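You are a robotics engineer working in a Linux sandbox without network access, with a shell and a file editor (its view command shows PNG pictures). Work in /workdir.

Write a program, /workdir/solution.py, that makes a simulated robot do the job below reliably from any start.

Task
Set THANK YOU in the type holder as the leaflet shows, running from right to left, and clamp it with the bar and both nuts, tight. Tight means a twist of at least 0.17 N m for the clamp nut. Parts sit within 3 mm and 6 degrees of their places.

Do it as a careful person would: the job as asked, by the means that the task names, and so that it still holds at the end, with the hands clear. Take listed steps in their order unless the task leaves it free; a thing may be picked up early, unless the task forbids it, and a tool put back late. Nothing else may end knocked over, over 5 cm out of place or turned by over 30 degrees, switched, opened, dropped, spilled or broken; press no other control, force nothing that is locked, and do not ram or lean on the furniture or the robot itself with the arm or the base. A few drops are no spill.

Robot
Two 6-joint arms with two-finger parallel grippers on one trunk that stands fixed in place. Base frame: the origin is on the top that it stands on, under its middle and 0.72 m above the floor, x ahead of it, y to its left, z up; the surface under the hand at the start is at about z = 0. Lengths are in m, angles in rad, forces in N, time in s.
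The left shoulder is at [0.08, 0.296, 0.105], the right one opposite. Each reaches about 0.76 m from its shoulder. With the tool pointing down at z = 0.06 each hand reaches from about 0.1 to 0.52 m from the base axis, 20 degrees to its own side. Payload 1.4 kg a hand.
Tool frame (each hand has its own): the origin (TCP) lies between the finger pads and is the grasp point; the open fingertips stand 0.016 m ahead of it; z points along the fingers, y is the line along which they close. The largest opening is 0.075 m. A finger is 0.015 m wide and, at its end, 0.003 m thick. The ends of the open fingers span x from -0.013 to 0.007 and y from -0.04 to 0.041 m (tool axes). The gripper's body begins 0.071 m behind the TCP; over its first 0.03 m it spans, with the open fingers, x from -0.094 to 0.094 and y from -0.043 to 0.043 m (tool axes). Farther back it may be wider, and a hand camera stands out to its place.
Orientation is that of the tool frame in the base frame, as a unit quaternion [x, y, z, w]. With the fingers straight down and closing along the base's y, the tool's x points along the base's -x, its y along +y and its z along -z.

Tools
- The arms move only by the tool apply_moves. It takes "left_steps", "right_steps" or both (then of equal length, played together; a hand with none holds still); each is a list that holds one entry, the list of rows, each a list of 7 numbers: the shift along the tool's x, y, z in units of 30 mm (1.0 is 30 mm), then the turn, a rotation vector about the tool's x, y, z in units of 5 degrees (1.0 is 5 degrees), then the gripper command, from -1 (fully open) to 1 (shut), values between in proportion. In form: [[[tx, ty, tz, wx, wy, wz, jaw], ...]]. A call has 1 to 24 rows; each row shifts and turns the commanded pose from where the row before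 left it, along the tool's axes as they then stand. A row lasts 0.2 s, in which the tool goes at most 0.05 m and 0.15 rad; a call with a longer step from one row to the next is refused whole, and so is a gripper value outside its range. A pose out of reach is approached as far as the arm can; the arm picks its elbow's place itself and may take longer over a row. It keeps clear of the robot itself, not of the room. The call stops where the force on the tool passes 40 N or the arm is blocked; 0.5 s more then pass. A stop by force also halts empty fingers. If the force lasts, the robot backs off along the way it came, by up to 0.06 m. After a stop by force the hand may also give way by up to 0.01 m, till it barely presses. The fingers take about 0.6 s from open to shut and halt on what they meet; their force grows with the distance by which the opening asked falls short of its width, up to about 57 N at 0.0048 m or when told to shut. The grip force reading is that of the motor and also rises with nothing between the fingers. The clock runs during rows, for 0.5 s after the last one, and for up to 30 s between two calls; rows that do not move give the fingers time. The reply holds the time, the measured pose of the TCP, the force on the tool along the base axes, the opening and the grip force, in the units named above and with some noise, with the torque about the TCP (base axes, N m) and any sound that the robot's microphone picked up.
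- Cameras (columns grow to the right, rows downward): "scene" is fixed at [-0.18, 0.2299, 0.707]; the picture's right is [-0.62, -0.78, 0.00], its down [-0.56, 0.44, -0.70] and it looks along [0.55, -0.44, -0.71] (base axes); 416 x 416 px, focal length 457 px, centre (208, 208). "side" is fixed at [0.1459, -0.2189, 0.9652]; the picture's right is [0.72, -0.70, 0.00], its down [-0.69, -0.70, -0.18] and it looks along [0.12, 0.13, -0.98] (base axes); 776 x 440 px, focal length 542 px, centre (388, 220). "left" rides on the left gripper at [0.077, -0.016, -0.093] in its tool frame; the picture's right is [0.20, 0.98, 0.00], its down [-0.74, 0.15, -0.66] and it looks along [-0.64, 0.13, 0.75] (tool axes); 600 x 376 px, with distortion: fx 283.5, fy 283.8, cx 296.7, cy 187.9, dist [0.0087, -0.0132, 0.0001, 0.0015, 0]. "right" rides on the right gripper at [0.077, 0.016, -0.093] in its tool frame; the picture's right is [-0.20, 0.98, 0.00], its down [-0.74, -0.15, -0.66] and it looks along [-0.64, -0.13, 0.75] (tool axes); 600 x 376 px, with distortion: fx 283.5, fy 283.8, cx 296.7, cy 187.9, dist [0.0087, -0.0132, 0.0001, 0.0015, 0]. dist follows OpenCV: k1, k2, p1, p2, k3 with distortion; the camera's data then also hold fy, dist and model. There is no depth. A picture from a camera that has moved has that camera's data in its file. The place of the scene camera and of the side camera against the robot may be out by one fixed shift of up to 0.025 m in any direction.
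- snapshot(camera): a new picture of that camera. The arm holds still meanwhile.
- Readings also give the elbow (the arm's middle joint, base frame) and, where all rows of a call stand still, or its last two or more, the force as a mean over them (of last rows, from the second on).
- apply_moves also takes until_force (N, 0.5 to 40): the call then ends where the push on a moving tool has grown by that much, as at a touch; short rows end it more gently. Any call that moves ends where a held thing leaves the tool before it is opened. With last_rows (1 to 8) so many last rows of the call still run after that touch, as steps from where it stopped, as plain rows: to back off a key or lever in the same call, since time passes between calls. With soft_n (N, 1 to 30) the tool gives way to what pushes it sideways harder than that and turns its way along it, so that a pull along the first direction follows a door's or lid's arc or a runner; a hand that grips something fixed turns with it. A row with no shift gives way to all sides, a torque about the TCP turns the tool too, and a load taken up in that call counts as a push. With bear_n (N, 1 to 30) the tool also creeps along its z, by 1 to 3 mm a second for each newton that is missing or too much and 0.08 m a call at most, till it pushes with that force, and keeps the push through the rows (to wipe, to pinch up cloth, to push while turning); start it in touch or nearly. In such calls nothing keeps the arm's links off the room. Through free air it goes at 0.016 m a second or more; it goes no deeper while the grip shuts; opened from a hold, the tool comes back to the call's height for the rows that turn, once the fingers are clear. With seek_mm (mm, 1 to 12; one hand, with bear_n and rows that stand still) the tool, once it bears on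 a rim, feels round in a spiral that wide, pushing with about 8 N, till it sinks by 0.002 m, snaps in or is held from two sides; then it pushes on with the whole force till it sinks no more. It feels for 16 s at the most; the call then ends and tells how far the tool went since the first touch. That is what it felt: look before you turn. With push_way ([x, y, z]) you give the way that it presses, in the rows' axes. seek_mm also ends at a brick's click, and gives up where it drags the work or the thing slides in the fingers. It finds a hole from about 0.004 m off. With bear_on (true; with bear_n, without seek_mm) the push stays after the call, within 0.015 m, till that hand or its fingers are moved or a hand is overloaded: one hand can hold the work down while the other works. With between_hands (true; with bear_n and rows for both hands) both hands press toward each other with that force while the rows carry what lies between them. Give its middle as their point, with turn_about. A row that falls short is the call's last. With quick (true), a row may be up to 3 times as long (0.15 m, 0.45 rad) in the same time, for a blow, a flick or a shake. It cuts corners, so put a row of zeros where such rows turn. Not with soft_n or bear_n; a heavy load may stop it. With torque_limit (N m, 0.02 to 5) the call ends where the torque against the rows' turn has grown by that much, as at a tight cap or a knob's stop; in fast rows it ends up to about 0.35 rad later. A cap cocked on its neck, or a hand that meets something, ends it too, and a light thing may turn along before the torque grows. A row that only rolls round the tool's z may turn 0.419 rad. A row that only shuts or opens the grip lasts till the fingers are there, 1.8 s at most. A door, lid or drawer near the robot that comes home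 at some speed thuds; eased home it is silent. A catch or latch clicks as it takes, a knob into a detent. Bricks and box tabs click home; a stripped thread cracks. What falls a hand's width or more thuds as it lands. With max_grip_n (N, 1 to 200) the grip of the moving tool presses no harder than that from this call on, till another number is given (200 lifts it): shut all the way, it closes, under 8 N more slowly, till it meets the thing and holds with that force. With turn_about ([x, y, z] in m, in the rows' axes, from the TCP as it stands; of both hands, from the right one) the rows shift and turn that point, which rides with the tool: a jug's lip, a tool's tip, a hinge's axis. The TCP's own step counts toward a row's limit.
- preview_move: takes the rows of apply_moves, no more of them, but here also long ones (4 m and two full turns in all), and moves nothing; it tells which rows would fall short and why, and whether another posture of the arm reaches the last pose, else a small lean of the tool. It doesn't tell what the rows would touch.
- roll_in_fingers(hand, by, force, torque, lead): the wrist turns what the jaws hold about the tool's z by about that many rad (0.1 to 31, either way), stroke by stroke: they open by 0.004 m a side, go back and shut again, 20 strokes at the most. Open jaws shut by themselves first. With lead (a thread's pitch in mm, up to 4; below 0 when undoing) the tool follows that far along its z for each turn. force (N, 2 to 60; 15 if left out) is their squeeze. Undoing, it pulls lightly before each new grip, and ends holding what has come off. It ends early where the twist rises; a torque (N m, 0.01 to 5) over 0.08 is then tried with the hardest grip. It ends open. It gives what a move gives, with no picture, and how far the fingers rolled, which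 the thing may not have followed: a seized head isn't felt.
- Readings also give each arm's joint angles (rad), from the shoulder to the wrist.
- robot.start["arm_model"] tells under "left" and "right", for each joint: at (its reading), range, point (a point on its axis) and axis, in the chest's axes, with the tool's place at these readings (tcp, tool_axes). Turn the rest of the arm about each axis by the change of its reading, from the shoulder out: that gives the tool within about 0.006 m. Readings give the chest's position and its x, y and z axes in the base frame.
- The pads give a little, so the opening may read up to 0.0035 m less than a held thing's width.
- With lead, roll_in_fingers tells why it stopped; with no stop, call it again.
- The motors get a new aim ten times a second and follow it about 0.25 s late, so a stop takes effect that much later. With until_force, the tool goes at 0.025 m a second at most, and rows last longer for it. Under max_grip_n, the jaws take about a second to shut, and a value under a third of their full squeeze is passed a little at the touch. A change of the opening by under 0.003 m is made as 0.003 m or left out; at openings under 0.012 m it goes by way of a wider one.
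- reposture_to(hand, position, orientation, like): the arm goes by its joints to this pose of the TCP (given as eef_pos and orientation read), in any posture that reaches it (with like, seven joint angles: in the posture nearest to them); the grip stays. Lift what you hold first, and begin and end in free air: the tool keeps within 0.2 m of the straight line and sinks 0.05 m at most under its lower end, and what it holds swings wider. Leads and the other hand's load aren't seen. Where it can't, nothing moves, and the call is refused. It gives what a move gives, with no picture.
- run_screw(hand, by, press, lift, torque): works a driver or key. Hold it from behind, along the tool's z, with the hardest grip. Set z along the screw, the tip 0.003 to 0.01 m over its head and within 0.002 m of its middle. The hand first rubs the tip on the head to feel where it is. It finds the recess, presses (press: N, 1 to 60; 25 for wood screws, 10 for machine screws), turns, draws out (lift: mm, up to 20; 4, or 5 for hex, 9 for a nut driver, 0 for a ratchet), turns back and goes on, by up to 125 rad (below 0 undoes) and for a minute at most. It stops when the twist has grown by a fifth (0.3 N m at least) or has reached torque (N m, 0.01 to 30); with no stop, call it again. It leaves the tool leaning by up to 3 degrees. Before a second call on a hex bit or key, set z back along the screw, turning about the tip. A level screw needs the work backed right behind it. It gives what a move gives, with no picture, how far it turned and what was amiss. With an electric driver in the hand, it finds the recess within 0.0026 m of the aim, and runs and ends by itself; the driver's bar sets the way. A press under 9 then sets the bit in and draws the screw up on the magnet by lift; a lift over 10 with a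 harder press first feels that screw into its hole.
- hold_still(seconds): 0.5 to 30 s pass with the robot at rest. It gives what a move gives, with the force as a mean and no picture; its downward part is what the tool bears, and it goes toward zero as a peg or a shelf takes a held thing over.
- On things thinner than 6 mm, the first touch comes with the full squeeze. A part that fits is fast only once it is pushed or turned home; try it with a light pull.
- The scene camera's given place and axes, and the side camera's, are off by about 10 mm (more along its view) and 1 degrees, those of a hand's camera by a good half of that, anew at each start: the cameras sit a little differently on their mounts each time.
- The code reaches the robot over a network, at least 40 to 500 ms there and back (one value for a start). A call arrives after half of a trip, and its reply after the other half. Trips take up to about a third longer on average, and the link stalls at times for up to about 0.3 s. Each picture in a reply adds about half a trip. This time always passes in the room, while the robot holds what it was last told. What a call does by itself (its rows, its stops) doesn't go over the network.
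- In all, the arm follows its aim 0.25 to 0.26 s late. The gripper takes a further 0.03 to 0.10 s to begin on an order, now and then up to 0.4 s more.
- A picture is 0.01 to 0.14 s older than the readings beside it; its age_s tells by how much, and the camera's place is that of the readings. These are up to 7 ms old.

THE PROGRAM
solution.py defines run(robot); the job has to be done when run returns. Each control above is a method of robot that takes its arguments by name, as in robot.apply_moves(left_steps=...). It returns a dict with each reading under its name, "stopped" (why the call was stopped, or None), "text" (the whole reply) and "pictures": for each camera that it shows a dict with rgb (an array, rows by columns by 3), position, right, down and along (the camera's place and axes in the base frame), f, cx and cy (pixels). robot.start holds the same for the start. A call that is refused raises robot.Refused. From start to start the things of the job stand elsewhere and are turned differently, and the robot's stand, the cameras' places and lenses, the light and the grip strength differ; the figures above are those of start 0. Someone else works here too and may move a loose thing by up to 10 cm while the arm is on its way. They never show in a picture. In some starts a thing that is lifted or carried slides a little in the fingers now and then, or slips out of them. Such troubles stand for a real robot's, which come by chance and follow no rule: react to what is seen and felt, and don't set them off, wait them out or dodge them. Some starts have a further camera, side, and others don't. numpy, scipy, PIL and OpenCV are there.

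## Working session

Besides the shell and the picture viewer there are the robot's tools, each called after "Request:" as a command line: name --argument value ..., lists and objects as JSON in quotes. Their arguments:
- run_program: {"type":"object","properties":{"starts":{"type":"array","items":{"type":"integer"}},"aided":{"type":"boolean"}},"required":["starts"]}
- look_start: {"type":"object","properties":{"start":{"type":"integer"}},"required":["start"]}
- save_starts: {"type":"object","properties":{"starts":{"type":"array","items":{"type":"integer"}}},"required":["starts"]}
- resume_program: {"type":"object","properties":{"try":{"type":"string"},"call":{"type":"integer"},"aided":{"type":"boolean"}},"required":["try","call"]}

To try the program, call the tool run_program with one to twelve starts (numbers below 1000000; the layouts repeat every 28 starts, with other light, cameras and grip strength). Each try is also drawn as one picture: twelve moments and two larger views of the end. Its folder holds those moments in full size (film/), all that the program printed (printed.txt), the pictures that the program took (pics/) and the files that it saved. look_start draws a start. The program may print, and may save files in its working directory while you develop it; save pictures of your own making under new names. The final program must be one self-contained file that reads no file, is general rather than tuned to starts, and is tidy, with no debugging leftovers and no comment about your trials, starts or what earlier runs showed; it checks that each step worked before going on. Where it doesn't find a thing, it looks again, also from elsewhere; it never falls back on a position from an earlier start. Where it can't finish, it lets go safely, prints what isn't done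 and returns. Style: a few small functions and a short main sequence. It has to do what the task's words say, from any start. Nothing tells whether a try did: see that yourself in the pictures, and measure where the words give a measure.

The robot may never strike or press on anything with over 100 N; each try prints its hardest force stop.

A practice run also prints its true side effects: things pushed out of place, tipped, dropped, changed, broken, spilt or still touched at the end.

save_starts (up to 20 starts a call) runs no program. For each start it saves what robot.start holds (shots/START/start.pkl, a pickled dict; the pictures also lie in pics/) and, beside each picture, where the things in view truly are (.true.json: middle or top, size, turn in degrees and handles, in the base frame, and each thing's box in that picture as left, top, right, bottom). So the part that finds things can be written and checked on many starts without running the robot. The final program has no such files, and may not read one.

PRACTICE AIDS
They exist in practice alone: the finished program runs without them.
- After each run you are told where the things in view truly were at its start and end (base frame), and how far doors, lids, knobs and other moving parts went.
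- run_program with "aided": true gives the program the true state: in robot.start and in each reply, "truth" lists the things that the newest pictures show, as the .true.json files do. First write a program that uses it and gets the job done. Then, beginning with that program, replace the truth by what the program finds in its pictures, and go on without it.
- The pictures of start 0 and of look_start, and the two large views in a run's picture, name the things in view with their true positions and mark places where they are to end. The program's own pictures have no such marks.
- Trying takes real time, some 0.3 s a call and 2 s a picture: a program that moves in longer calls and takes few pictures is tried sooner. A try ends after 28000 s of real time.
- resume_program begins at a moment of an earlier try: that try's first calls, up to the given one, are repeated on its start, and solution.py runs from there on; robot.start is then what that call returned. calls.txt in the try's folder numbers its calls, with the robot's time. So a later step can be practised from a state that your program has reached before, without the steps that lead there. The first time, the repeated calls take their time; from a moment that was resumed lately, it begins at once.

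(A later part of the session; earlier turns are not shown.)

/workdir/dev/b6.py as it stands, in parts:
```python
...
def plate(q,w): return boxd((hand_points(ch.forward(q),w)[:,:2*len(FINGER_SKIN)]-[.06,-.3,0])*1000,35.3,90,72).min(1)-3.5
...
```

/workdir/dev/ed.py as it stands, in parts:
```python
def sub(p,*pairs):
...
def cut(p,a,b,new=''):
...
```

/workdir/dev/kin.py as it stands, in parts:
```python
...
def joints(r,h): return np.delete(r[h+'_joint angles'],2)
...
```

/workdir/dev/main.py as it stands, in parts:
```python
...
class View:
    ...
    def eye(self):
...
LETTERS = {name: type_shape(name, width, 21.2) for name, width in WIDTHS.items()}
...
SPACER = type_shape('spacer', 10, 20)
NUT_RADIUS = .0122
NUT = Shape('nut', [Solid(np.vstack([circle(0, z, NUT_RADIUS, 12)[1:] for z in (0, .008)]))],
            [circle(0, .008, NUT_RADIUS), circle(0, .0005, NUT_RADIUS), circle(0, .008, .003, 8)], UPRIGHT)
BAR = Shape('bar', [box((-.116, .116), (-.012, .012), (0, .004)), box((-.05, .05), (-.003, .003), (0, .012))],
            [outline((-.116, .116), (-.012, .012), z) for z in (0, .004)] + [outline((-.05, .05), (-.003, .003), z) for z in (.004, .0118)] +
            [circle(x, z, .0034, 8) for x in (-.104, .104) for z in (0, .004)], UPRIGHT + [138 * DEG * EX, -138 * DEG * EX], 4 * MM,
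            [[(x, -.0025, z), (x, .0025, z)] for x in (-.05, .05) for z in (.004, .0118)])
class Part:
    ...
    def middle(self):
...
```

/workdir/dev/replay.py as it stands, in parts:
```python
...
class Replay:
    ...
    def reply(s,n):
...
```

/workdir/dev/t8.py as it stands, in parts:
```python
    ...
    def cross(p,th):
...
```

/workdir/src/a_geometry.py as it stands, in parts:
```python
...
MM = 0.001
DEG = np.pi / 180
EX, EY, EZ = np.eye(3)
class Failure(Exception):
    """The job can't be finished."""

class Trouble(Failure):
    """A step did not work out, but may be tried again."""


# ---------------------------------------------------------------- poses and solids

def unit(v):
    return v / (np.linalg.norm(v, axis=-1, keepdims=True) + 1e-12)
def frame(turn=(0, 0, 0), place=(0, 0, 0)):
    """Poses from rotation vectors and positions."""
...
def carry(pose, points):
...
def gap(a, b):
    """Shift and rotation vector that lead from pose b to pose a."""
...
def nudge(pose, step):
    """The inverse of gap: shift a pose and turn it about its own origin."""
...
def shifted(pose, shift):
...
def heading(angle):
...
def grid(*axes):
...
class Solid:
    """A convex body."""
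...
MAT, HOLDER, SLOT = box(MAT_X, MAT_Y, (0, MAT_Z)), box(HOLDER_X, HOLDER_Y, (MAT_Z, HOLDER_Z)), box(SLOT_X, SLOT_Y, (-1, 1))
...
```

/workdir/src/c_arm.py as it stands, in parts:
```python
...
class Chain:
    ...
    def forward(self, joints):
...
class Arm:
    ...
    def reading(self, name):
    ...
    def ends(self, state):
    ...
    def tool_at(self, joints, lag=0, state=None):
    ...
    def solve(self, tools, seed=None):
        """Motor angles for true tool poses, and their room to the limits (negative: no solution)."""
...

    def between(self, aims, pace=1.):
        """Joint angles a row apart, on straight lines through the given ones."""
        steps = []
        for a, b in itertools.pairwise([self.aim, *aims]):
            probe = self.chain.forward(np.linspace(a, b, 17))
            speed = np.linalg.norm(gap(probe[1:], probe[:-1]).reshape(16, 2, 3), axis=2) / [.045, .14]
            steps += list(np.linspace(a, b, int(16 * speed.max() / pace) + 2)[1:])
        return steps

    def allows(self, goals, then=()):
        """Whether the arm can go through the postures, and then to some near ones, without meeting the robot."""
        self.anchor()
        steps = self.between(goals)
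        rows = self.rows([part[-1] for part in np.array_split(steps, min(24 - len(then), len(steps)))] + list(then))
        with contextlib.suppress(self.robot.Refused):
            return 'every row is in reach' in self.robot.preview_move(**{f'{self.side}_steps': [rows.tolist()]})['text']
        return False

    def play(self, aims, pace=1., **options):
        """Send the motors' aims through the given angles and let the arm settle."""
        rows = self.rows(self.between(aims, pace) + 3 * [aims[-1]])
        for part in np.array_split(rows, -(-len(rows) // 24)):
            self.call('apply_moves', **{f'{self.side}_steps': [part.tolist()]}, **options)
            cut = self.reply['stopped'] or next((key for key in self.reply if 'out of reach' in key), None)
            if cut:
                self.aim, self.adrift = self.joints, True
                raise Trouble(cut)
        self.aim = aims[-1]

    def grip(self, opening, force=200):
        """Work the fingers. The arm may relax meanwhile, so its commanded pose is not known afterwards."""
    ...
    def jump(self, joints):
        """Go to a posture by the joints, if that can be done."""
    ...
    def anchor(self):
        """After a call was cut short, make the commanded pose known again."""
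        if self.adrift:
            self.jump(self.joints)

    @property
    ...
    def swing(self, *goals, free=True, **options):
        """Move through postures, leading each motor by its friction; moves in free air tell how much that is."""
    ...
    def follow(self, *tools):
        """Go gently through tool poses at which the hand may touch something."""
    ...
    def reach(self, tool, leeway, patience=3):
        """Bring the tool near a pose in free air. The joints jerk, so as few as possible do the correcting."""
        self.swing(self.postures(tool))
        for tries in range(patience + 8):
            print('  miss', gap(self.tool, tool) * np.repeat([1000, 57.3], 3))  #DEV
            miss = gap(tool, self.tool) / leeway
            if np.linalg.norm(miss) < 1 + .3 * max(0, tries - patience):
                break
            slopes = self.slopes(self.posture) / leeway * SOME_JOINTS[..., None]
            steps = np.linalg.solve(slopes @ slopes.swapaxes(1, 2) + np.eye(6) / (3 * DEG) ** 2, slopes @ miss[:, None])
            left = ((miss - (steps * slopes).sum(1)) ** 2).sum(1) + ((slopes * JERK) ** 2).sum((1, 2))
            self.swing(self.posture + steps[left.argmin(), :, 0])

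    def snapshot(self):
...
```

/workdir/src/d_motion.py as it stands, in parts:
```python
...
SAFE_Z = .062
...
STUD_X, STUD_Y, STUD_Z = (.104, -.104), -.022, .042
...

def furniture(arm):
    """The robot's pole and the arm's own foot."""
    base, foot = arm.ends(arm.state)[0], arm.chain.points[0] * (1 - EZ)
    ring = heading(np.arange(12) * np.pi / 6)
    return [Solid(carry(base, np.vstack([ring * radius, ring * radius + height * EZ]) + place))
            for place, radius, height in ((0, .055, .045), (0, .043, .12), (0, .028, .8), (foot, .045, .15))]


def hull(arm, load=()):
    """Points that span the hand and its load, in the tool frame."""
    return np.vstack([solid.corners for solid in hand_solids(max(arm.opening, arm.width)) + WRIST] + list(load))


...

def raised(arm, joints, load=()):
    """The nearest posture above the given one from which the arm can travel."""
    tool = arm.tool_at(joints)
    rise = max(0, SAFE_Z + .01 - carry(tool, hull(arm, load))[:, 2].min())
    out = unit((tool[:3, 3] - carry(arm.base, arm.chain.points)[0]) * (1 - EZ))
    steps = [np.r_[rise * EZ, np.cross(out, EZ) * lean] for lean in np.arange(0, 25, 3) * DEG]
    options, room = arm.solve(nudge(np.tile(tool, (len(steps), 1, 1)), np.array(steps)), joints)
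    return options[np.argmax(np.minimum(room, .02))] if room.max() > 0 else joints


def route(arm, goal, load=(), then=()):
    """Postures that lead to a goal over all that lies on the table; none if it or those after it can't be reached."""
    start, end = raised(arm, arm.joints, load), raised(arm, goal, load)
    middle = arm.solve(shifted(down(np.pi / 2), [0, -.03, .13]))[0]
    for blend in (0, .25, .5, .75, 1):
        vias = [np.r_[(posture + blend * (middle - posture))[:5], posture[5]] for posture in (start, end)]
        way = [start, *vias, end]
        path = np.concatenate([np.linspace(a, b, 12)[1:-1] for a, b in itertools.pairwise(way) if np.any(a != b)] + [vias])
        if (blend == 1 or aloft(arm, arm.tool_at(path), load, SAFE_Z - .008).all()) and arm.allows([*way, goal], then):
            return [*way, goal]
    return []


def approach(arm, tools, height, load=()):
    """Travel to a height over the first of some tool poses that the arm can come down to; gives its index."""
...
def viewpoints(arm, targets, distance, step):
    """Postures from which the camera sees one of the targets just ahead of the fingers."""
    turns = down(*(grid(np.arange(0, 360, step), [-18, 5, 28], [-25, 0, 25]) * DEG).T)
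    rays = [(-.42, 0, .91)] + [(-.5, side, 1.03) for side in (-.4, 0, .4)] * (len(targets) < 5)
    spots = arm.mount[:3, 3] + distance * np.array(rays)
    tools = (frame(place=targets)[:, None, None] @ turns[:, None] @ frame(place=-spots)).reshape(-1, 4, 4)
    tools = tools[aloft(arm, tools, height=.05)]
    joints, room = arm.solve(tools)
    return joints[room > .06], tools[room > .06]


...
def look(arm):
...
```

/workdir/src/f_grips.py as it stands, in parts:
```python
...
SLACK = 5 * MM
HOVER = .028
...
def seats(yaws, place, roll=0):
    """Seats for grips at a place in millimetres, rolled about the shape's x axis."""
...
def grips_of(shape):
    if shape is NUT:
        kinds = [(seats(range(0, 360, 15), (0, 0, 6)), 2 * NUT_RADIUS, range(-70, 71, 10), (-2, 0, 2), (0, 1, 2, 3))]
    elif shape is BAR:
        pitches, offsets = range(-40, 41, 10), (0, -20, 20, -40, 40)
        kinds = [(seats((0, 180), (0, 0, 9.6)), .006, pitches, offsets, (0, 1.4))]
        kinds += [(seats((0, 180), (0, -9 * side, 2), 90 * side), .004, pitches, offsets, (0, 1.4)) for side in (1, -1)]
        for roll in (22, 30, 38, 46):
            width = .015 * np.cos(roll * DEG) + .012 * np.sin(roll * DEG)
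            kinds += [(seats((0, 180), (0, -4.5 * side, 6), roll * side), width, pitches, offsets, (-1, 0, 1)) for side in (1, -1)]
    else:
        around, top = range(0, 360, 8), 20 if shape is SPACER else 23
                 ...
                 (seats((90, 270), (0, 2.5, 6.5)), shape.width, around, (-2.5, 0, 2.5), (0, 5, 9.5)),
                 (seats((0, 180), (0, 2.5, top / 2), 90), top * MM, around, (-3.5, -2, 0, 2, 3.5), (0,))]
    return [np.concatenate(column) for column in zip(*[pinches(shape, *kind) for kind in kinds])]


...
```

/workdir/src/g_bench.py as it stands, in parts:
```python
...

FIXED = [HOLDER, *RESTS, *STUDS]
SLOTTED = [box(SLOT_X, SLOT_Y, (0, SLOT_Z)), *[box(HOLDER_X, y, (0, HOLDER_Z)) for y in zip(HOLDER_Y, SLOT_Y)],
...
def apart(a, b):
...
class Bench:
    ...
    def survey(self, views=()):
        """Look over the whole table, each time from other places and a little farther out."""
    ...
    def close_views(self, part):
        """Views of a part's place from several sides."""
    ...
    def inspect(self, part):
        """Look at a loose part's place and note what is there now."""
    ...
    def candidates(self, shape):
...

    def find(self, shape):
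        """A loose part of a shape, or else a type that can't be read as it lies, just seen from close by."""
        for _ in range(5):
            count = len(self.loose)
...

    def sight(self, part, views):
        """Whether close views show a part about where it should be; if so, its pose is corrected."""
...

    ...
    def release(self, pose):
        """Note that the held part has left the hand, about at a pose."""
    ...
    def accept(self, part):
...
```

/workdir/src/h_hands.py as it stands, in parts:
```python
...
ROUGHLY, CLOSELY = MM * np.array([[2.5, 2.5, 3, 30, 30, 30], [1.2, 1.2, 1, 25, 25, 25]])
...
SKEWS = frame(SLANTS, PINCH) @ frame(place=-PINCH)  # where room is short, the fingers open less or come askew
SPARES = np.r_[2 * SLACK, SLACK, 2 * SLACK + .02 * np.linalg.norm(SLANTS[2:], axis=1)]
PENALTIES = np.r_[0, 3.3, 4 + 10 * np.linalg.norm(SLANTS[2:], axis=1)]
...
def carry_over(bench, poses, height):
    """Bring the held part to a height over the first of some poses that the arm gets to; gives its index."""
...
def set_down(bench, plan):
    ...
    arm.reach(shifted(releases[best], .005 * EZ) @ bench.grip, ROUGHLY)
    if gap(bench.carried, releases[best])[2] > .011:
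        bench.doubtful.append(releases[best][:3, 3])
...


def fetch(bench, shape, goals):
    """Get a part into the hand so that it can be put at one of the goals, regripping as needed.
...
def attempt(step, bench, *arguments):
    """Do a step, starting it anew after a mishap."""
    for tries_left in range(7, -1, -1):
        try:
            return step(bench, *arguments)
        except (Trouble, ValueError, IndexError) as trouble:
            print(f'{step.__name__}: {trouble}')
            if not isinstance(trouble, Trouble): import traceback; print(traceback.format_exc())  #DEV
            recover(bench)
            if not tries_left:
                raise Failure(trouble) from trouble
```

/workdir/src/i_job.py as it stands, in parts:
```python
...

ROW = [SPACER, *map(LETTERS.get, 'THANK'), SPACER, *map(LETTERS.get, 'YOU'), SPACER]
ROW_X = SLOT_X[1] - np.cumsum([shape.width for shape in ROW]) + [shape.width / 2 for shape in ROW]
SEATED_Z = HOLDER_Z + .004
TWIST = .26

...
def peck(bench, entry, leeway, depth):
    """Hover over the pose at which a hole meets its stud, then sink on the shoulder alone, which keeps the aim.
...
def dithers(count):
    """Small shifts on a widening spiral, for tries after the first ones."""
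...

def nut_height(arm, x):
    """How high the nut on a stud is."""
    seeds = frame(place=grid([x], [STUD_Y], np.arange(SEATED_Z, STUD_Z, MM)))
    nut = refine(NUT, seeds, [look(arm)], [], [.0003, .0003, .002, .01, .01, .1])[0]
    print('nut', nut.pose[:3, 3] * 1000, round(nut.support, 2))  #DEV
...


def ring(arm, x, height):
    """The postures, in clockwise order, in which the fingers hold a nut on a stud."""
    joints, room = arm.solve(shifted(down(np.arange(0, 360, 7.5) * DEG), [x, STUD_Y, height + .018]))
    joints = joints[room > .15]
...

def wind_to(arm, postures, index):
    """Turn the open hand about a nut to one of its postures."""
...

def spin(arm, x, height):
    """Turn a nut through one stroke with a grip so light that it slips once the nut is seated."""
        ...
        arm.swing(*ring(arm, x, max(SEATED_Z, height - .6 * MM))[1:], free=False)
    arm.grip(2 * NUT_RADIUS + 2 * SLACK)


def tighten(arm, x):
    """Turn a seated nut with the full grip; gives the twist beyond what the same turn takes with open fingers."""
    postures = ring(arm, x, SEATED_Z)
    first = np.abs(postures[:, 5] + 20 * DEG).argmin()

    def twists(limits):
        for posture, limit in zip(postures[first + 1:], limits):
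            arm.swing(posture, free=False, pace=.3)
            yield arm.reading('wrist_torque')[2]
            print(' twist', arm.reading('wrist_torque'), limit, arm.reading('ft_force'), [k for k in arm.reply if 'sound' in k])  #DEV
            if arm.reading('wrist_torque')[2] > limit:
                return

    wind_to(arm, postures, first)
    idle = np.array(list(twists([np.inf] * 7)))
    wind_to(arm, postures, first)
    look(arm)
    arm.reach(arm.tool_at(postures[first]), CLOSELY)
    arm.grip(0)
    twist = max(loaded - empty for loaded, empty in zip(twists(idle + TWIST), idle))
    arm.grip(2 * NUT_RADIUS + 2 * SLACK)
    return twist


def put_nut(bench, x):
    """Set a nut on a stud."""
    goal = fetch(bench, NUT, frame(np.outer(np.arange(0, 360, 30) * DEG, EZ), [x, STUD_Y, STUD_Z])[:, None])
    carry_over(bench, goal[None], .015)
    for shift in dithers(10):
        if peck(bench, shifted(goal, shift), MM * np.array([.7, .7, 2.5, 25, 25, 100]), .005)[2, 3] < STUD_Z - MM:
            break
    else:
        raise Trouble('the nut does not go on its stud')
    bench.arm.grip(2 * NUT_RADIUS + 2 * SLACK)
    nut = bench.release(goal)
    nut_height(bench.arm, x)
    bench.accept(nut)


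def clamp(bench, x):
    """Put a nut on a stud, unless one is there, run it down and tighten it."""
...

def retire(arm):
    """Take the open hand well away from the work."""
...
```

```bash
cd /workdir/dev; python3 - <<'E'
from ed import *
sub('a_geometry.py','''class Trouble(Failure):
    """A step did not work out, but may be tried again."""
''','''class Trouble(Failure):
    """A step did not work out, but may be tried again."""


class Short(Trouble):
    """A move ended where the arm would have met the robot or left its range."""
''')
cut('c_arm.py','    def between','    def allows','''    def between(self, aims, pace=1., climb=.004):
        """Joint angles a row apart, on straight lines through the given ones. Low down, rows climb little, as the wrist lags."""
        steps = []
        for a, b in itertools.pairwise([self.aim, *aims]):
            probe = self.chain.forward(np.linspace(a, b, 17))
            speed = np.linalg.norm(gap(probe[1:], probe[:-1]).reshape(16, 2, 3), axis=2) / [.045, .14]
            rise = np.ptp(probe[:, 2, 3]) / (climb + max(0, probe[:, 2, 3].mean() - .095))
            steps += list(np.linspace(a, b, int(max(16 * speed.max() / pace, rise)) + 2)[1:])
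        return steps

''')
sub('c_arm.py','steps = self.between(goals)','steps = self.between(goals, climb=1)',
'''            cut = self.reply['stopped'] or next((key for key in self.reply if 'out of reach' in key), None)
            if cut:
                self.aim, self.adrift = self.joints, True
                raise Trouble(cut)
''','''            if self.reply['stopped'] or any('out of reach' in key for key in self.reply):
                self.aim, self.adrift = self.joints, True
                print('cut', self.reply['stopped'], self.joints)  #DEV
                raise Trouble(self.reply['stopped']) if self.reply['stopped'] else Short('a move falls short')
''','''        """After a call was cut short, make the commanded pose known again."""
        if self.adrift:
            self.jump(self.joints)
''','''        """After a call was cut short, make the commanded pose known again; too near the robot, back off for that."""
        for way in (None, unit(self.chain.rest - self.joints), -np.eye(6)[2], -np.eye(6)[1]):
            if self.adrift and way is not None:
                print('escape', way)  #DEV
                with contextlib.suppress(Trouble):
                    self.play([self.aim + .08 * way], climb=1)
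            if self.adrift:
                self.jump(self.joints)
''','''        self.swing(self.postures(tool))
        for tries in range(patience + 8):
''','''        goal = self.postures(tool)
        for tries in range(patience + 9):
            with contextlib.suppress(Short):
                self.swing(goal)
''','''            self.swing(self.posture + steps[left.argmin(), :, 0])
''','''            goal = self.posture + steps[left.argmin(), :, 0]
''')
cut('d_motion.py','def furniture','def hull','''def furniture(arm):
    """The robot's pole and the arm's own foot, with the room that the robot keeps over the foot's plate."""
    base, foot = arm.ends(arm.state)[0], arm.chain.points[0] * (1 - EZ)
    ring = heading(np.arange(12) * np.pi / 6)
    posts = [np.vstack([ring * radius, ring * radius + height * EZ]) + place
             for place, radius, height in ((0, .055, .045), (0, .043, .12), (0, .028, .8), (foot, .045, .15))]
    return [Solid(carry(base, corners)) for corners in (*posts, foot + grid((-.039, .039), (-.097, .097), (0, .072)))]


''')
cut('d_motion.py','def raised','def route','''def raised(arm, joints, load=()):
    """The posture above the given one from which the arm can travel, leaning as far as it must to have room."""
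    tool = arm.tool_at(joints)
    out = unit((tool[:3, 3] - carry(arm.base, arm.chain.points)[0]) * (1 - EZ))
    tools = nudge(tool[None], np.outer(sorted(range(-24, 25, 3), key=abs), np.r_[0 * EZ, np.cross(out, EZ) * DEG]))
    rises = np.maximum(0, SAFE_Z + .01 - carry(tools, hull(arm, load))[..., 2].min(1))
    options, room = arm.solve(shifted(tools, np.outer(rises, EZ)), joints)
    return options[np.argmax(np.minimum(room, .08))] if room.max() > 0 else joints


''')
sub('d_motion.py','return joints[room > .06], tools[room > .06]','return joints[room > .1], tools[room > .1]')
sub('f_grips.py','''                 (seats((0, 180), (0, 2.5, top / 2), 90)''','''                 (seats((90, 270), (0, -4.5, 6.5)), shape.width, around, (-2, 2), (0, 3, 8)),
                 (seats((0, 180), (0, 2.5, top / 2), 90)''')
sub('h_hands.py','2 * SLACK + .02 * np.linalg','SLACK + .02 * np.linalg','[2] > .011:','[2] > .01:',
'''            if not tries_left:
                raise Failure(trouble) from trouble
''','''            if not tries_left:
                raise Failure(trouble) from trouble
''','''        try:
            return step(bench, *arguments)
''','''        try:
            if tries_left in (4, 1):
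                bench.survey()
            return step(bench, *arguments)
''','"""Do a step, starting it anew after a mishap."""','"""Do a step, starting it anew after a mishap, and with a fresh survey after several."""')
cut('g_bench.py','    def find','    def sight','''    def oddities(self):
        """The loose parts that are most likely mistaken: those of which there are too many, and those that fit worst."""
        shapes = [part.shape for part in self.loose + self.placed]
        return sorted(self.loose, key=lambda part: (shapes.count(part.shape) <= KIT.count(part.shape), part.support))

    def find(self, shape):
        """A loose part of a shape, or else a type that can't be read as it lies, just seen from close by."""
        for tries in range(6):
            count = len(self.loose)
            for part in self.candidates(shape)[:1] or self.oddities()[:tries]:
                with contextlib.suppress(Trouble):
                    self.inspect(part)
                for found in self.candidates(shape):
                    if apart(found.middle, part.middle) < .06:
                        return found
            if len(self.loose) < count or not self.candidates(shape):
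                self.survey()
        raise Failure(f'the {shape.name} is not found')

''')
sub('g_bench.py','''FIXED = [HOLDER''','''ROW = [SPACER, *map(LETTERS.get, 'THANK'), SPACER, *map(LETTERS.get, 'YOU'), SPACER]  # from the right, as the leaflet shows
KIT = [*ROW, BAR, NUT, NUT]
FIXED = [HOLDER''')
sub('i_job.py','''ROW = [SPACER, *map(LETTERS.get, 'THANK'), SPACER, *map(LETTERS.get, 'YOU'), SPACER]
''','','height + .018]','height + .019]','''def nut_height(arm, x):''','''def nut_height(views, x):''','seeds, [look(arm)], []','seeds, views, []')
cut('i_job.py','def wind_to','def spin','''def wind_to(arm, x, height, index):
    """Turn the open hand about a nut to one of its postures, a little raised to clear the bar."""
    goal, postures = ring(arm, x, height)[index], ring(arm, x, height + 3 * MM)
    now, then = (np.abs(postures[:, 5] - joints[5]).argmin() for joints in (arm.joints, goal))
    arm.swing(*postures[np.linspace(now, then, abs(now - then) + 1).astype(int)])


''')
cut('i_job.py','def tighten','def retire','''def tighten(arm, x):
    """Turn a seated nut with the full grip; gives the twist beyond what the same turn takes with open fingers."""
    postures = ring(arm, x, SEATED_Z)
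    first = np.abs(postures[:, 5] + 20 * DEG).argmin()

    def twists(lift, limits):
        for posture, limit in zip(postures[first + 1:], limits):
            arm.follow(shifted(arm.tool_at(posture), lift * EZ))
            yield arm.reading('wrist_torque')[2]
            print(' twist', arm.reading('wrist_torque'), limit, arm.reading('ft_force'), [k for k in arm.reply if 'sound' in k])  #DEV
            if arm.reading('wrist_torque')[2] > limit:
                return

    wind_to(arm, x, SEATED_Z, first)
    idle = np.array(list(twists(3 * MM, [np.inf] * 7)))
    wind_to(arm, x, SEATED_Z, first)
    look(arm)
    arm.reach(arm.tool_at(postures[first]), CLOSELY)
    arm.grip(0)
    twist = max(loaded - empty for loaded, empty in zip(twists(0, idle + TWIST), idle))
    arm.grip(OFF_NUT)
    return twist


def put_nut(bench, x):
    """Set a nut on a stud."""
    goal = fetch(bench, NUT, frame(np.outer(np.arange(0, 360, 30) * DEG, EZ), [x, STUD_Y, STUD_Z])[:, None])
    carry_over(bench, goal[None], .015)
    for shift in dithers(10):
        if peck(bench, shifted(goal, shift), MM * np.array([.7, .7, 2.5, 25, 25, 100]), .005)[2, 3] < STUD_Z - MM:
            break
    else:
        raise Trouble('the nut does not go on its stud')
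    bench.arm.grip(OFF_NUT)
    bench.accept(bench.release(goal))


def return_to(bench, nut):
    """Bring the open hand back to a nut that was left on a stud; one that is gone counts as loose again."""
    arm, x, views = bench.arm, nut.middle[0], bench.close_views(nut)
    bench.placed.remove(nut)
    bench.loose.insert(0, nut)
    height = nut_height(views, x)
    bench.accept(nut)
    arm.opening = OFF_NUT
    approach(arm, arm.tool_at(ring(arm, x, height)), HOVER)


def clamp(bench, x):
    """Put a nut on a stud, unless one is there, run it down and tighten it."""
    arm = bench.arm
    if apart(bench.placed[-1].middle, [x, STUD_Y, 0]) < .01:
        return_to(bench, bench.placed[-1])
    else:
        put_nut(bench, x)
    height = nut_height([look(arm)], x)
    for _ in range(18):
        wind_to(arm, x, height, 0)
        height = nut_height([look(arm)], x)
        spin(arm, x, height)
        if height < SEATED_Z + .4 * MM and tighten(arm, x) > .8 * TWIST:
            return rise(arm)
    raise Trouble('the nut does not get tight')


''')
sub('i_job.py','arm.grip(2 * NUT_RADIUS + 2 * SLACK)','arm.grip(OFF_NUT)','TWIST = .26','OFF_NUT = 2 * NUT_RADIUS + 2 * SLACK\nTWIST = .26')
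E
python3 build.py main; OMP_NUM_THREADS=1 timeout 500 python3 z15.py; cat x2.py; ../dev/w.sh 036_start115 747 930 130 | grep -v miss | head -60
```

```text
1888 lines
035_start71 [-104.37 -124.09   10.11]
plan spacer 36 14.4 way 12 16 13.9 tool z [ 0.52  0.03 -0.86] [ 6.54  8.38 26.74]
17.47262477874756
   18 36 [30.  0. 20.] [-114.51 -121.5    26.95] [ 0.52  0.03 -0.86] [ 1.48 -0.2   2.52  1.16  1.96  0.71] 0.13899764446065846
   10 20 [15. -0.  0.] [ -96.5  -117.79   25.81] [-0.15 -0.33 -0.93] [ 0.41 -0.14  2.49  1.17  1.52  0.75] 0.08114557447616785
   10 20 [15. -0.  0.] [-102.53 -120.21   22.81] [-0.15 -0.33 -0.93] [ 0.44 -0.15  2.51  1.16  1.5   0.78] 0.05436872820962363
   10 24 [ 15.   0. -20.] [-100.65 -119.57   25.96] [-0.12 -0.3  -0.95] [ 0.52 -0.15  2.49  1.14  1.5   0.52] 0.12842195419904293
   18 36 [30.  0. 20.] [-112.01 -127.6    26.84] [ 0.52  0.03 -0.86] [ 1.5  -0.22  2.54  1.17  1.96  0.73] 0.07743633535378824
   10 24 [ 15.   0. -20.] [-104.46 -121.08   23.22] [ 0.01 -0.25 -0.97] [ 0.65 -0.26  2.53  1.13  1.58  0.67] 0.060217802176228546
   18 32 [15.  0. 20.] [-112.63 -118.63   28.62] [ 0.39 -0.29 -0.87] [1.22 0.01 2.4  1.19 1.77 0.39] 0.1629460107006136
   10 24 [ 15.   0. -20.] [-107.58 -122.44   27.45] [-0.12 -0.3  -0.95] [ 0.56 -0.18  2.5   1.15  1.49  0.55] 0.08150053041449584
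034_start83 [-179.38  -94.91    5.15]
plan spacer 144 18.1 way 0 2 1.6 tool z [-0.01 -0.01 -1.  ] [-16.4   2.5  20.5]
38.467522382736206
   18 28 [0. 0. 0.] [-175.58 -104.92   21.61] [-0.01 -0.01 -1.  ] [ 1.23 -0.31  2.51  0.99  1.55  0.32] 0.18222130766052425
   18 28 [ 0.  0. -0.] [-175.3  -107.41   20.27] [-0.03  0.2  -0.98] [ 1.32 -0.56  2.63  0.92  1.63  0.41] 0.07340393748449116
035_start60 [-151.44 -200.42    9.97]
plan spacer 0 1.4 way 0 1 0.9 tool z [ 0.11 -0.05 -0.99] [ 1.25  2.5  28.43]
0.30049896240234375
   18 28 [ 0. -0.  0.] [-153.8  -202.15   28.38] [ 0.11 -0.05 -0.99] [ 1.73 -0.12  2.34  0.96  1.56 -0.2 ] 0.16030663478912832
034_start72 [-106.82 -200.42   10.22]
plan spacer 12 6.5 way 0 2 1.6 tool z [ 0.12  0.06 -0.99] [-0.   -8.17 21.38]
7.866100311279297
   10 20 [-0.  0.  0.] [-114.28 -203.7    21.62] [ 0.12  0.06 -0.99] [ 1.73 -0.4   2.59  1.04  1.68 -1.04] 0.16573315338187206
   10 20 [0. 0. 0.] [-109.07 -201.46   26.73] [-0.  0. -1.] [ 1.55 -0.51  2.59  1.07  1.56 -1.22] 0.11000131618638664
   10 20 [0. 0. 0.] [-102.18 -198.48   28.22] [-0.  0. -1.] [ 1.5  -0.52  2.59  1.08  1.56 -1.27] 0.09753771564452937
   10 20 [0. 0. 0.] [-102.18 -198.48   28.22] [-0.  0. -1.] [ 0.85 -0.49  2.59  1.09  1.55  1.22] 0.09642293005013278
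   10 20 [-0. -0. -0.] [-112.1  -202.77   26.27] [ 0.25  0.11 -0.96] [ 1.83 -0.3   2.55  1.07  1.78 -0.93] 0.17970257075675622
   10 20 [-0.  0.  0.] [-106.02 -200.13   23.61] [ 0.12  0.06 -0.99] [ 1.68 -0.42  2.59  1.05  1.68 -1.09] 0.14094004951395372
   10 20 [0. 0. 0.] [-106.78 -200.46   23.72] [-0.  0. -1.] [ 0.88 -0.49  2.61  1.07  1.55  1.25] 0.10673223541113969
   10 20 [-0.  0.  0.] [-100.66 -197.8    23.6 ] [-0.13 -0.05 -0.99] [ 0.7  -0.39  2.59  1.05  1.43  1.06] 0.13812265100582477
from data import *
import io
P={**pickle.load(open('../tmp/parts_a.pkl','rb')),**pickle.load(open('../tmp/parts_b.pkl','rb'))}
SH={s.name:s for s in [*LETTERS.values(),UNREAD,SPACER,NUT,BAR]}
def mute(f,*a):
    with contextlib.redirect_stdout(io.StringIO()):return f(*a)
def bench_of(s):
    A=armof(BY[s]);A.walls=[find_leaflet(survey(BY[s])),*furniture(A)];B=Bench(A);B.loose=[Part(SH[n],p) for n,p in P[s]];B.loose.sort(key=lambda p:-p.pose[2,2]);return B
if __name__=='__main__':
  for s in map(int,sys.argv[1:]):
    B=bench_of(s);out=[];t0=time.time()
    jobs=[(sh,frame(place=[[x,np.mean(SLOT_Y),SLOT_Z]])) for sh,x in zip(ROW,ROW_X)]+[(BAR,frame(np.outer([0,np.pi],EZ),[0,STUD_Y,HOLDER_Z]))]+[(NUT,frame(np.outer(np.arange(0,360,30)*DEG,EZ),[x,STUD_Y,STUD_Z])) for x in STUD_X]
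    for sh,G in jobs:
        c=B.candidates(sh)
        if not c:out.append(sh.name[:2]+'?');continue
        p=c[0];costs,stops=mute(plan,B,p,G,p.shape is sh);m=costs.min()
        out.append(f'{sh.name[:2]}{m:.0f}'+(f'[{len(stops)},T{tilt(p.pose):.0f}]' if stops else ''))
        B.loose.remove(p);B.placed.append(Part(sh,G[0]))
    print(s,round(time.time()-t0),*out,flush=True)
[747] inspect bar [-0.27 -0.33  0.08  1.14  0.04 -0.01] 296 0.73
[747] CHECKPOINT 12 call 747 t 1251.9
[757] examine True nut nut [109.09 155.86  11.97] 0 74 0.78 3
[757] plan nut 0 2.2 way 0 2 2.2 tool z [-0.  0. -1.] [ 1.41 -1.41 19.  ]
[760] sight nut [-0.19  0.1   0.05 -0.13  0.01  0.  ] 25 0.78 0.67
[763] sight nut [ 0.08  0.16  0.07 -0.05 -0.05  0.  ] 25 0.78 0.62
[768] grasp 0 24.4 22.4
[769] hold nut [ 0.21  0.02 -0.    0.05  0.08 -0.  ] 21 21 0.8 0.0224 
[773] hold nut [ 0.05 -0.03  0.   -0.03  0.13  0.  ] 15 16 0.67 0.0224 
[777] hold nut [ 0.06  0.03  0.    0.01  0.04 -0.  ] 17 18 0.72 0.0224 
[777] peck [ 0.    0.55 -1.61  0.1   0.17  0.83]
[779] nut [104.19 -21.73  39.9 ] 0.78
[780] nut [104.2  -21.72  39.88] 0.78
[784] nut [104.09 -22.2   39.4 ] 0.72
[795] nut [104.14 -22.16  38.98] 0.71
[809] nut [104.1  -22.15  38.27] 0.74
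[822] nut [104.2  -22.05  37.74] 0.72
[832] nut [104.19 -22.14  37.17] 0.75
[845] nut [104.19 -22.17  36.61] 0.7
[856] nut [104.21 -21.96  35.84] 0.7
[866] nut [104.22 -22.08  35.43] 0.72
[876] nut [104.2  -22.05  34.8 ] 0.71
[886] nut [104.19 -22.1   34.03] 0.71
[896]  twist [ 0.05 -0.07  0.1 ] inf [-7.6 -2.4 -1.6] []
[897]  twist [-0.04  0.02  0.08] inf [-6.3 -0.9 -1.6] []
[898]  twist [-0.09 -0.08  0.06] inf [-5.4 -1.3 -0.5] []
[899]  twist [-0.1   0.08  0.08] inf [ 0.4  2.5 -2.2] []
[900]  twist [-0.02 -0.04  0.06] inf [6.5 2.4 0. ] []
[901]  twist [-0.02  0.06  0.06] inf [8.1 3.1 1.6] []
[902]  twist [0.01 0.09 0.08] inf [7.6 3.1 0.9] []
[911]  twist [ 0.13 -0.02  0.33] 0.36 [-6.8 -2.5 -0.5] []
[912]  twist [ 0.13 -0.01  0.44] 0.34 [-7.8 -3.5 -2. ] []
[915] CHECKPOINT 13 call 915 t 1617.6
[925] examine True nut nut [-153.05  183.02    4.09] 0 59 0.77 3
[925] plan nut 6 7.2 way 0 2 1.6 tool z [ 0.    0.35 -0.94] [-0.   -2.1  20.28]
[928] sight nut [-0.26  0.09  0.13  0.24 -0.1  -0.  ] 17 0.65 0.81
```

Request:
run_program --starts '[116,125,127,133,139,128,113,122]'

```text
start 116: the program ran to its end; ended at 2389 s after 1194 calls; force stops 0; side effects: none; picture: runs/038_start116/film.png
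truly, at the start (base frame, m): type holder middle [0.311, -0.113, 0.025], turned -45.0 degrees; blank spacer middle [0.062, -0.147, 0.01], turned 112.0 degrees; letter t type middle [0.503, -0.274, 0.02], turned -37.0 degrees; letter h type middle [0.203, 0.019, 0.02], turned -45.0 degrees; letter a type middle [0.401, -0.263, 0.02], turned -45.0 degrees; letter n type middle [0.465, -0.151, 0.02], turned -132.0 degrees; letter k type middle [0.168, 0.055, 0.02], turned -45.0 degrees; blank spacer middle [0.21, 0.097, 0.018], turned -45.0 degrees; letter y type middle [0.437, -0.299, 0.02], turned -45.0 degrees; letter o type middle [0.145, -0.041, 0.02], turned -47.0 degrees; letter u type middle [0.246, 0.062, 0.02], turned -45.0 degrees; blank spacer middle [0.592, -0.241, 0.005], turned 90.0 degrees; clamp bar middle [0.46, 0.019, 0.007], turned 133.0 degrees; clamp nut middle [0.279, 0.112, 0.012], turned -45.0 degrees; clamp nut middle [0.531, -0.194, 0.012], turned -29.0 degrees; foil type project board middle [0.343, -0.081, 0.009], turned -45.0 degrees
truly, at the end (base frame, m): type holder middle [0.311, -0.114, 0.025], turned -45.0 degrees; blank spacer middle [0.3, -0.106, 0.03], turned -45.0 degrees; letter t type middle [0.35, -0.156, 0.032], turned -45.0 degrees; letter h type middle [0.341, -0.146, 0.032], turned -45.0 degrees; letter a type middle [0.33, -0.135, 0.032], turned -45.0 degrees; letter n type middle [0.319, -0.124, 0.032], turned -45.0 degrees; letter k type middle [0.309, -0.114, 0.032], turned -45.0 degrees; blank spacer middle [0.262, -0.068, 0.03], turned -45.0 degrees; letter y type middle [0.292, -0.097, 0.032], turned -45.0 degrees; letter o type middle [0.281, -0.087, 0.032], turned -45.0 degrees; letter u type middle [0.27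, -0.076, 0.032], turned -45.0 degrees; blank spacer middle [0.358, -0.164, 0.03], turned -45.0 degrees; clamp bar middle [0.407, -0.038, 0.016], turned 130.0 degrees; clamp nut middle [0.28, 0.112, 0.012], turned -45.0 degrees; clamp nut middle [0.531, -0.195, 0.012], turned -29.0 degrees; foil type project board middle [0.343, -0.082, 0.009], turned -45.0 degrees
real 3144 cpu 565 | [1194] Stopped, as the bar is not in the hand. Not done: the bar, the right nut, the left nut.

start 125: the simulator could not run this start; take another

start 127: the program ran to its end; ended at 2627 s after 1171 calls; force stops 0; side effects: none; picture: runs/038_start127/film.png
truly, at the start (base frame, m): type holder middle [0.276, -0.219, 0.025], turned -45.0 degrees; blank spacer middle [0.114, -0.233, 0.01], turned 69.0 degrees; letter t type middle [0.5, -0.399, 0.007], turned -140.0 degrees; letter h type middle [0.168, -0.087, 0.02], turned -45.0 degrees; letter a type middle [0.345, -0.383, 0.02], turned -53.0 degrees; letter n type middle [0.456, -0.316, 0.02], turned -168.0 degrees; letter k type middle [0.133, -0.051, 0.02], turned -45.0 degrees; blank spacer middle [0.226, 0.115, 0.01], turned -157.0 degrees; letter y type middle [0.403, -0.425, 0.02], turned 40.0 degrees; letter o type middle [0.126, -0.129, 0.02], turned -45.0 degrees; letter u type middle [0.231, -0.046, 0.02], turned -165.0 degrees; blank spacer middle [0.562, -0.283, 0.018], turned 54.0 degrees; clamp bar middle [0.349, -0.136, 0.024], turned -56.0 degrees; clamp nut middle [0.244, 0.006, 0.012], turned -45.0 degrees; clamp nut middle [0.483, -0.248, 0.012], turned -123.0 degrees; foil type project board middle [0.308, -0.187, 0.009], turned -45.0 degrees
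truly, at the end (base frame, m): type holder middle [0.276, -0.22, 0.025], turned -45.0 degrees; blank spacer middle [0.226, -0.174, 0.03], turned -45.0 degrees; letter t type middle [0.315, -0.262, 0.032], turned -45.0 degrees; letter h type middle [0.305, -0.253, 0.032], turned -45.0 degrees; letter a type middle [0.294, -0.242, 0.032], turned -45.0 degrees; letter n type middle [0.283, -0.231, 0.032], turned -45.0 degrees; letter k type middle [0.273, -0.22, 0.032], turned -45.0 degrees; blank spacer middle [0.264, -0.212, 0.03], turned -45.0 degrees; letter y type middle [0.256, -0.204, 0.032], turned -45.0 degrees; letter o type middle [0.245, -0.193, 0.032], turned -45.0 degrees; letter u type middle [0.235, -0.182, 0.032], turned -45.0 degrees; blank spacer middle [0.323, -0.271, 0.03], turned -45.0 degrees; clamp bar middle [0.26, -0.235, 0.036], turned -45.0 degrees; clamp nut middle [0.187, -0.162, 0.038], turned -114.0 degrees; clamp nut middle [0.334, -0.309, 0.038], turned -35.0 degrees; foil type project board middle [0.308, -0.188, 0.009], turned -45.0 degrees
real 3607 cpu 332 | [1171] THANK YOU is set and clamped.

start 133: the program ran to its end; ended at 2558 s after 1130 calls; force stops 0; side effects: none; picture: runs/038_start133/film.png
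truly, at the start (base frame, m): type holder middle [0.311, -0.113, 0.025], turned -45.0 degrees; blank spacer middle [0.16, -0.099, 0.005], turned -161.0 degrees; letter t type middle [0.527, -0.246, 0.02], turned -106.0 degrees; letter h type middle [0.203, 0.019, 0.02], turned -45.0 degrees; letter a type middle [0.401, -0.263, 0.02], turned -45.0 degrees; letter n type middle [0.486, -0.179, 0.02], turned -45.0 degrees; letter k type middle [0.168, 0.055, 0.02], turned -45.0 degrees; blank spacer middle [0.21, 0.097, 0.018], turned -45.0 degrees; letter y type middle [0.437, -0.299, 0.02], turned -45.0 degrees; letter o type middle [0.161, -0.023, 0.02], turned -45.0 degrees; letter u type middle [0.246, 0.062, 0.02], turned -45.0 degrees; blank spacer middle [0.635, -0.185, 0.01], turned 58.0 degrees; clamp bar middle [0.396, -0.028, 0.024], turned -45.0 degrees; clamp nut middle [0.313, 0.149, 0.004], turned 90.0 degrees; clamp nut middle [0.576, -0.128, 0.009], turned 33.0 degrees; foil type project board middle [0.343, -0.081, 0.009], turned -45.0 degrees
truly, at the end (base frame, m): type holder middle [0.311, -0.114, 0.025], turned -45.0 degrees; blank spacer middle [0.3, -0.106, 0.03], turned -45.0 degrees; letter t type middle [0.35, -0.156, 0.032], turned -45.0 degrees; letter h type middle [0.34, -0.146, 0.032], turned -45.0 degrees; letter a type middle [0.329, -0.136, 0.032], turned -45.0 degrees; letter n type middle [0.319, -0.125, 0.032], turned -45.0 degrees; letter k type middle [0.309, -0.114, 0.032], turned -45.0 degrees; blank spacer middle [0.358, -0.165, 0.03], turned -45.0 degrees; letter y type middle [0.292, -0.097, 0.032], turned -45.0 degrees; letter o type middle [0.281, -0.087, 0.032], turned -45.0 degrees; letter u type middle [0.27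, -0.076, 0.032], turned -45.0 degrees; blank spacer middle [0.262, -0.068, 0.03], turned -45.0 degrees; clamp bar middle [0.295, -0.129, 0.036], turned -45.0 degrees; clamp nut middle [0.223, -0.055, 0.038], turned 84.0 degrees; clamp nut middle [0.369, -0.203, 0.038], turned 23.0 degrees; foil type project board middle [0.343, -0.082, 0.009], turned -45.0 degrees
real 3460 cpu 308 | [1130] THANK YOU is set and clamped.

start 139: the program ran to its end; ended at 2635 s after 1213 calls; force stops 0; side effects: none; picture: runs/038_start139/film.png
truly, at the start (base frame, m): type holder middle [0.276, -0.219, 0.025], turned -45.0 degrees; blank spacer middle [0.082, -0.16, 0.005], turned -147.0 degrees; letter t type middle [0.465, -0.361, 0.02], turned 87.0 degrees; letter h type middle [0.168, -0.087, 0.02], turned -45.0 degrees; letter a type middle [0.366, -0.369, 0.02], turned -45.0 degrees; letter n type middle [0.416, -0.289, 0.02], turned -140.0 degrees; letter k type middle [0.133, -0.051, 0.02], turned -45.0 degrees; blank spacer middle [0.175, -0.009, 0.018], turned -45.0 degrees; letter y type middle [0.401, -0.405, 0.02], turned -45.0 degrees; letter o type middle [0.126, -0.129, 0.02], turned -45.0 degrees; letter u type middle [0.236, -0.054, 0.02], turned -12.0 degrees; blank spacer middle [0.544, -0.323, 0.018], turned 110.0 degrees; clamp bar middle [0.424, -0.136, 0.014], turned -49.0 degrees; clamp nut middle [0.281, 0.021, 0.011], turned -36.0 degrees; clamp nut middle [0.489, -0.171, 0.004], turned 175.0 degrees; foil type project board middle [0.308, -0.187, 0.009], turned -45.0 degrees
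truly, at the end (base frame, m): type holder middle [0.276, -0.22, 0.025], turned -45.0 degrees; blank spacer middle [0.226, -0.174, 0.03], turned -45.0 degrees; letter t type middle [0.315, -0.262, 0.032], turned -45.0 degrees; letter h type middle [0.305, -0.253, 0.032], turned -45.0 degrees; letter a type middle [0.294, -0.242, 0.032], turned -45.0 degrees; letter n type middle [0.283, -0.231, 0.032], turned -45.0 degrees; letter k type middle [0.273, -0.221, 0.032], turned -45.0 degrees; blank spacer middle [0.265, -0.212, 0.03], turned -45.0 degrees; letter y type middle [0.256, -0.204, 0.032], turned -45.0 degrees; letter o type middle [0.246, -0.193, 0.032], turned -45.0 degrees; letter u type middle [0.235, -0.183, 0.032], turned -45.0 degrees; blank spacer middle [0.322, -0.271, 0.03], turned -45.0 degrees; clamp bar middle [0.26, -0.235, 0.036], turned -45.0 degrees; clamp nut middle [0.187, -0.162, 0.038], turned -166.0 degrees; clamp nut middle [0.334, -0.309, 0.038], turned 164.0 degrees; foil type project board middle [0.308, -0.188, 0.009], turned -45.0 degrees
real 3660 cpu 438 | [1213] THANK YOU is set and clamped.

start 128: the program ran to its end; ended at 2240 s after 1054 calls; force stops 0; side effects: none; picture: runs/038_start128/film.png
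truly, at the start (base frame, m): type holder middle [0.311, -0.113, 0.025], turned -45.0 degrees; blank spacer middle [0.094, -0.179, 0.01], turned -112.0 degrees; letter t type middle [0.53, -0.293, 0.016], turned 24.0 degrees; letter h type middle [0.203, 0.019, 0.02], turned -45.0 degrees; letter a type middle [0.401, -0.263, 0.02], turned -45.0 degrees; letter n type middle [0.493, -0.206, 0.02], turned 9.0 degrees; letter k type middle [0.168, 0.055, 0.02], turned -45.0 degrees; blank spacer middle [0.29, 0.186, 0.01], turned 175.0 degrees; letter y type middle [0.437, -0.332, 0.02], turned -27.0 degrees; letter o type middle [0.161, -0.023, 0.02], turned -45.0 degrees; letter u type middle [0.246, 0.062, 0.02], turned -45.0 degrees; blank spacer middle [0.551, -0.241, 0.018], turned 122.0 degrees; clamp bar middle [0.396, -0.028, 0.024], turned -45.0 degrees; clamp nut middle [0.279, 0.112, 0.012], turned -45.0 degrees; clamp nut middle [0.498, -0.115, 0.012], turned 114.0 degrees; foil type project board middle [0.343, -0.081, 0.009], turned -45.0 degrees
truly, at the end (base frame, m): type holder middle [0.311, -0.114, 0.025], turned -45.0 degrees; blank spacer middle [0.262, -0.067, 0.03], turned -45.0 degrees; letter t type middle [0.35, -0.156, 0.032], turned -45.0 degrees; letter h type middle [0.34, -0.146, 0.032], turned -45.0 degrees; letter a type middle [0.33, -0.135, 0.032], turned -45.0 degrees; letter n type middle [0.319, -0.124, 0.032], turned -45.0 degrees; letter k type middle [0.309, -0.114, 0.032], turned -45.0 degrees; blank spacer middle [0.3, -0.106, 0.03], turned -45.0 degrees; letter y type middle [0.292, -0.097, 0.032], turned -45.0 degrees; letter o type middle [0.281, -0.087, 0.032], turned -45.0 degrees; letter u type middle [0.27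, -0.076, 0.032], turned -45.0 degrees; blank spacer middle [0.358, -0.164, 0.03], turned -45.0 degrees; clamp bar middle [0.295, -0.129, 0.036], turned -45.0 degrees; clamp nut middle [0.369, -0.203, 0.038], turned -44.0 degrees; clamp nut middle [0.223, -0.055, 0.038], turned -15.0 degrees; foil type project board middle [0.343, -0.082, 0.009], turned -45.0 degrees
real 3161 cpu 198 | [1054] THANK YOU is set and clamped.

start 113: the program ran to its end; ended at 2400 s after 1156 calls; force stops 0; side effects: none; picture: runs/038_start113/film.png
truly, at the start (base frame, m): type holder middle [0.311, -0.113, 0.025], turned -45.0 degrees; blank spacer middle [0.077, -0.079, 0.01], turned -131.0 degrees; letter t type middle [0.504, -0.268, 0.02], turned -111.0 degrees; letter h type middle [0.203, 0.019, 0.02], turned -45.0 degrees; letter a type middle [0.39, -0.251, 0.02], turned 118.0 degrees; letter n type middle [0.496, -0.186, 0.02], turned 0.0 degrees; letter k type middle [0.168, 0.055, 0.02], turned -45.0 degrees; blank spacer middle [0.268, 0.189, 0.013], turned -16.0 degrees; letter y type middle [0.437, -0.299, 0.02], turned -45.0 degrees; letter o type middle [0.161, -0.023, 0.02], turned -45.0 degrees; letter u type middle [0.259, 0.027, 0.02], turned 53.0 degrees; blank spacer middle [0.561, -0.242, 0.018], turned -42.0 degrees; clamp bar middle [0.396, -0.028, 0.024], turned -45.0 degrees; clamp nut middle [0.279, 0.112, 0.012], turned -45.0 degrees; clamp nut middle [0.484, -0.135, 0.012], turned -1.0 degrees; foil type project board middle [0.343, -0.081, 0.009], turned -45.0 degrees
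truly, at the end (base frame, m): type holder middle [0.312, -0.114, 0.025], turned -45.0 degrees; blank spacer middle [0.262, -0.067, 0.03], turned -45.0 degrees; letter t type middle [0.35, -0.156, 0.032], turned -45.0 degrees; letter h type middle [0.341, -0.146, 0.032], turned -45.0 degrees; letter a type middle [0.33, -0.136, 0.032], turned -45.0 degrees; letter n type middle [0.319, -0.125, 0.032], turned -45.0 degrees; letter k type middle [0.309, -0.114, 0.032], turned -45.0 degrees; blank spacer middle [0.358, -0.164, 0.03], turned -45.0 degrees; letter y type middle [0.292, -0.097, 0.032], turned -45.0 degrees; letter o type middle [0.282, -0.087, 0.032], turned -45.0 degrees; letter u type middle [0.271, -0.076, 0.032], turned -45.0 degrees; blank spacer middle [0.3, -0.106, 0.03], turned -45.0 degrees; clamp bar middle [0.296, -0.13, 0.036], turned -45.0 degrees; clamp nut middle [0.369, -0.203, 0.038], turned -66.0 degrees; clamp nut middle [0.223, -0.055, 0.038], turned 115.0 degrees; foil type project board middle [0.343, -0.082, 0.009], turned -45.0 degrees
real 3385 cpu 204 | [1156] THANK YOU is set and clamped.

start 122: the program ran to its end; ended at 2559 s after 1038 calls; force stops 0; side effects: none; picture: runs/038_start122/film.png
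truly, at the start (base frame, m): type holder middle [0.311, -0.113, 0.025], turned -45.0 degrees; blank spacer middle [0.153, -0.085, 0.014], turned -61.0 degrees; letter t type middle [0.479, -0.256, 0.02], turned -45.0 degrees; letter h type middle [0.203, 0.019, 0.02], turned -45.0 degrees; letter a type middle [0.401, -0.263, 0.02], turned -45.0 degrees; letter n type middle [0.468, -0.218, 0.02], turned 154.0 degrees; letter k type middle [0.168, 0.055, 0.02], turned -45.0 degrees; blank spacer middle [0.235, 0.226, 0.01], turned 88.0 degrees; letter y type middle [0.437, -0.299, 0.02], turned -45.0 degrees; letter o type middle [0.15, -0.032, 0.02], turned -45.0 degrees; letter u type middle [0.262, 0.054, 0.02], turned -88.0 degrees; blank spacer middle [0.571, -0.212, 0.018], turned -162.0 degrees; clamp bar middle [0.396, -0.028, 0.024], turned -45.0 degrees; clamp nut middle [0.279, 0.112, 0.012], turned -45.0 degrees; clamp nut middle [0.569, -0.125, 0.01], turned -8.0 degrees; foil type project board middle [0.343, -0.081, 0.009], turned -45.0 degrees
truly, at the end (base frame, m): type holder middle [0.311, -0.114, 0.025], turned -45.0 degrees; blank spacer middle [0.261, -0.067, 0.03], turned -44.0 degrees; letter t type middle [0.35, -0.156, 0.032], turned -45.0 degrees; letter h type middle [0.34, -0.146, 0.032], turned -45.0 degrees; letter a type middle [0.329, -0.135, 0.032], turned -45.0 degrees; letter n type middle [0.318, -0.125, 0.032], turned -45.0 degrees; letter k type middle [0.308, -0.114, 0.032], turned -45.0 degrees; blank spacer middle [0.3, -0.106, 0.03], turned -45.0 degrees; letter y type middle [0.292, -0.097, 0.032], turned -45.0 degrees; letter o type middle [0.281, -0.087, 0.032], turned -45.0 degrees; letter u type middle [0.27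, -0.076, 0.032], turned -45.0 degrees; blank spacer middle [0.358, -0.164, 0.03], turned -45.0 degrees; clamp bar middle [0.296, -0.129, 0.036], turned -45.0 degrees; clamp nut middle [0.369, -0.203, 0.038], turned -21.0 degrees; clamp nut middle [0.222, -0.055, 0.038], turned -13.0 degrees; foil type project board middle [0.343, -0.082, 0.009], turned -45.0 degrees
real 3312 cpu 186 | [1038] THANK YOU is set and clamped.
```

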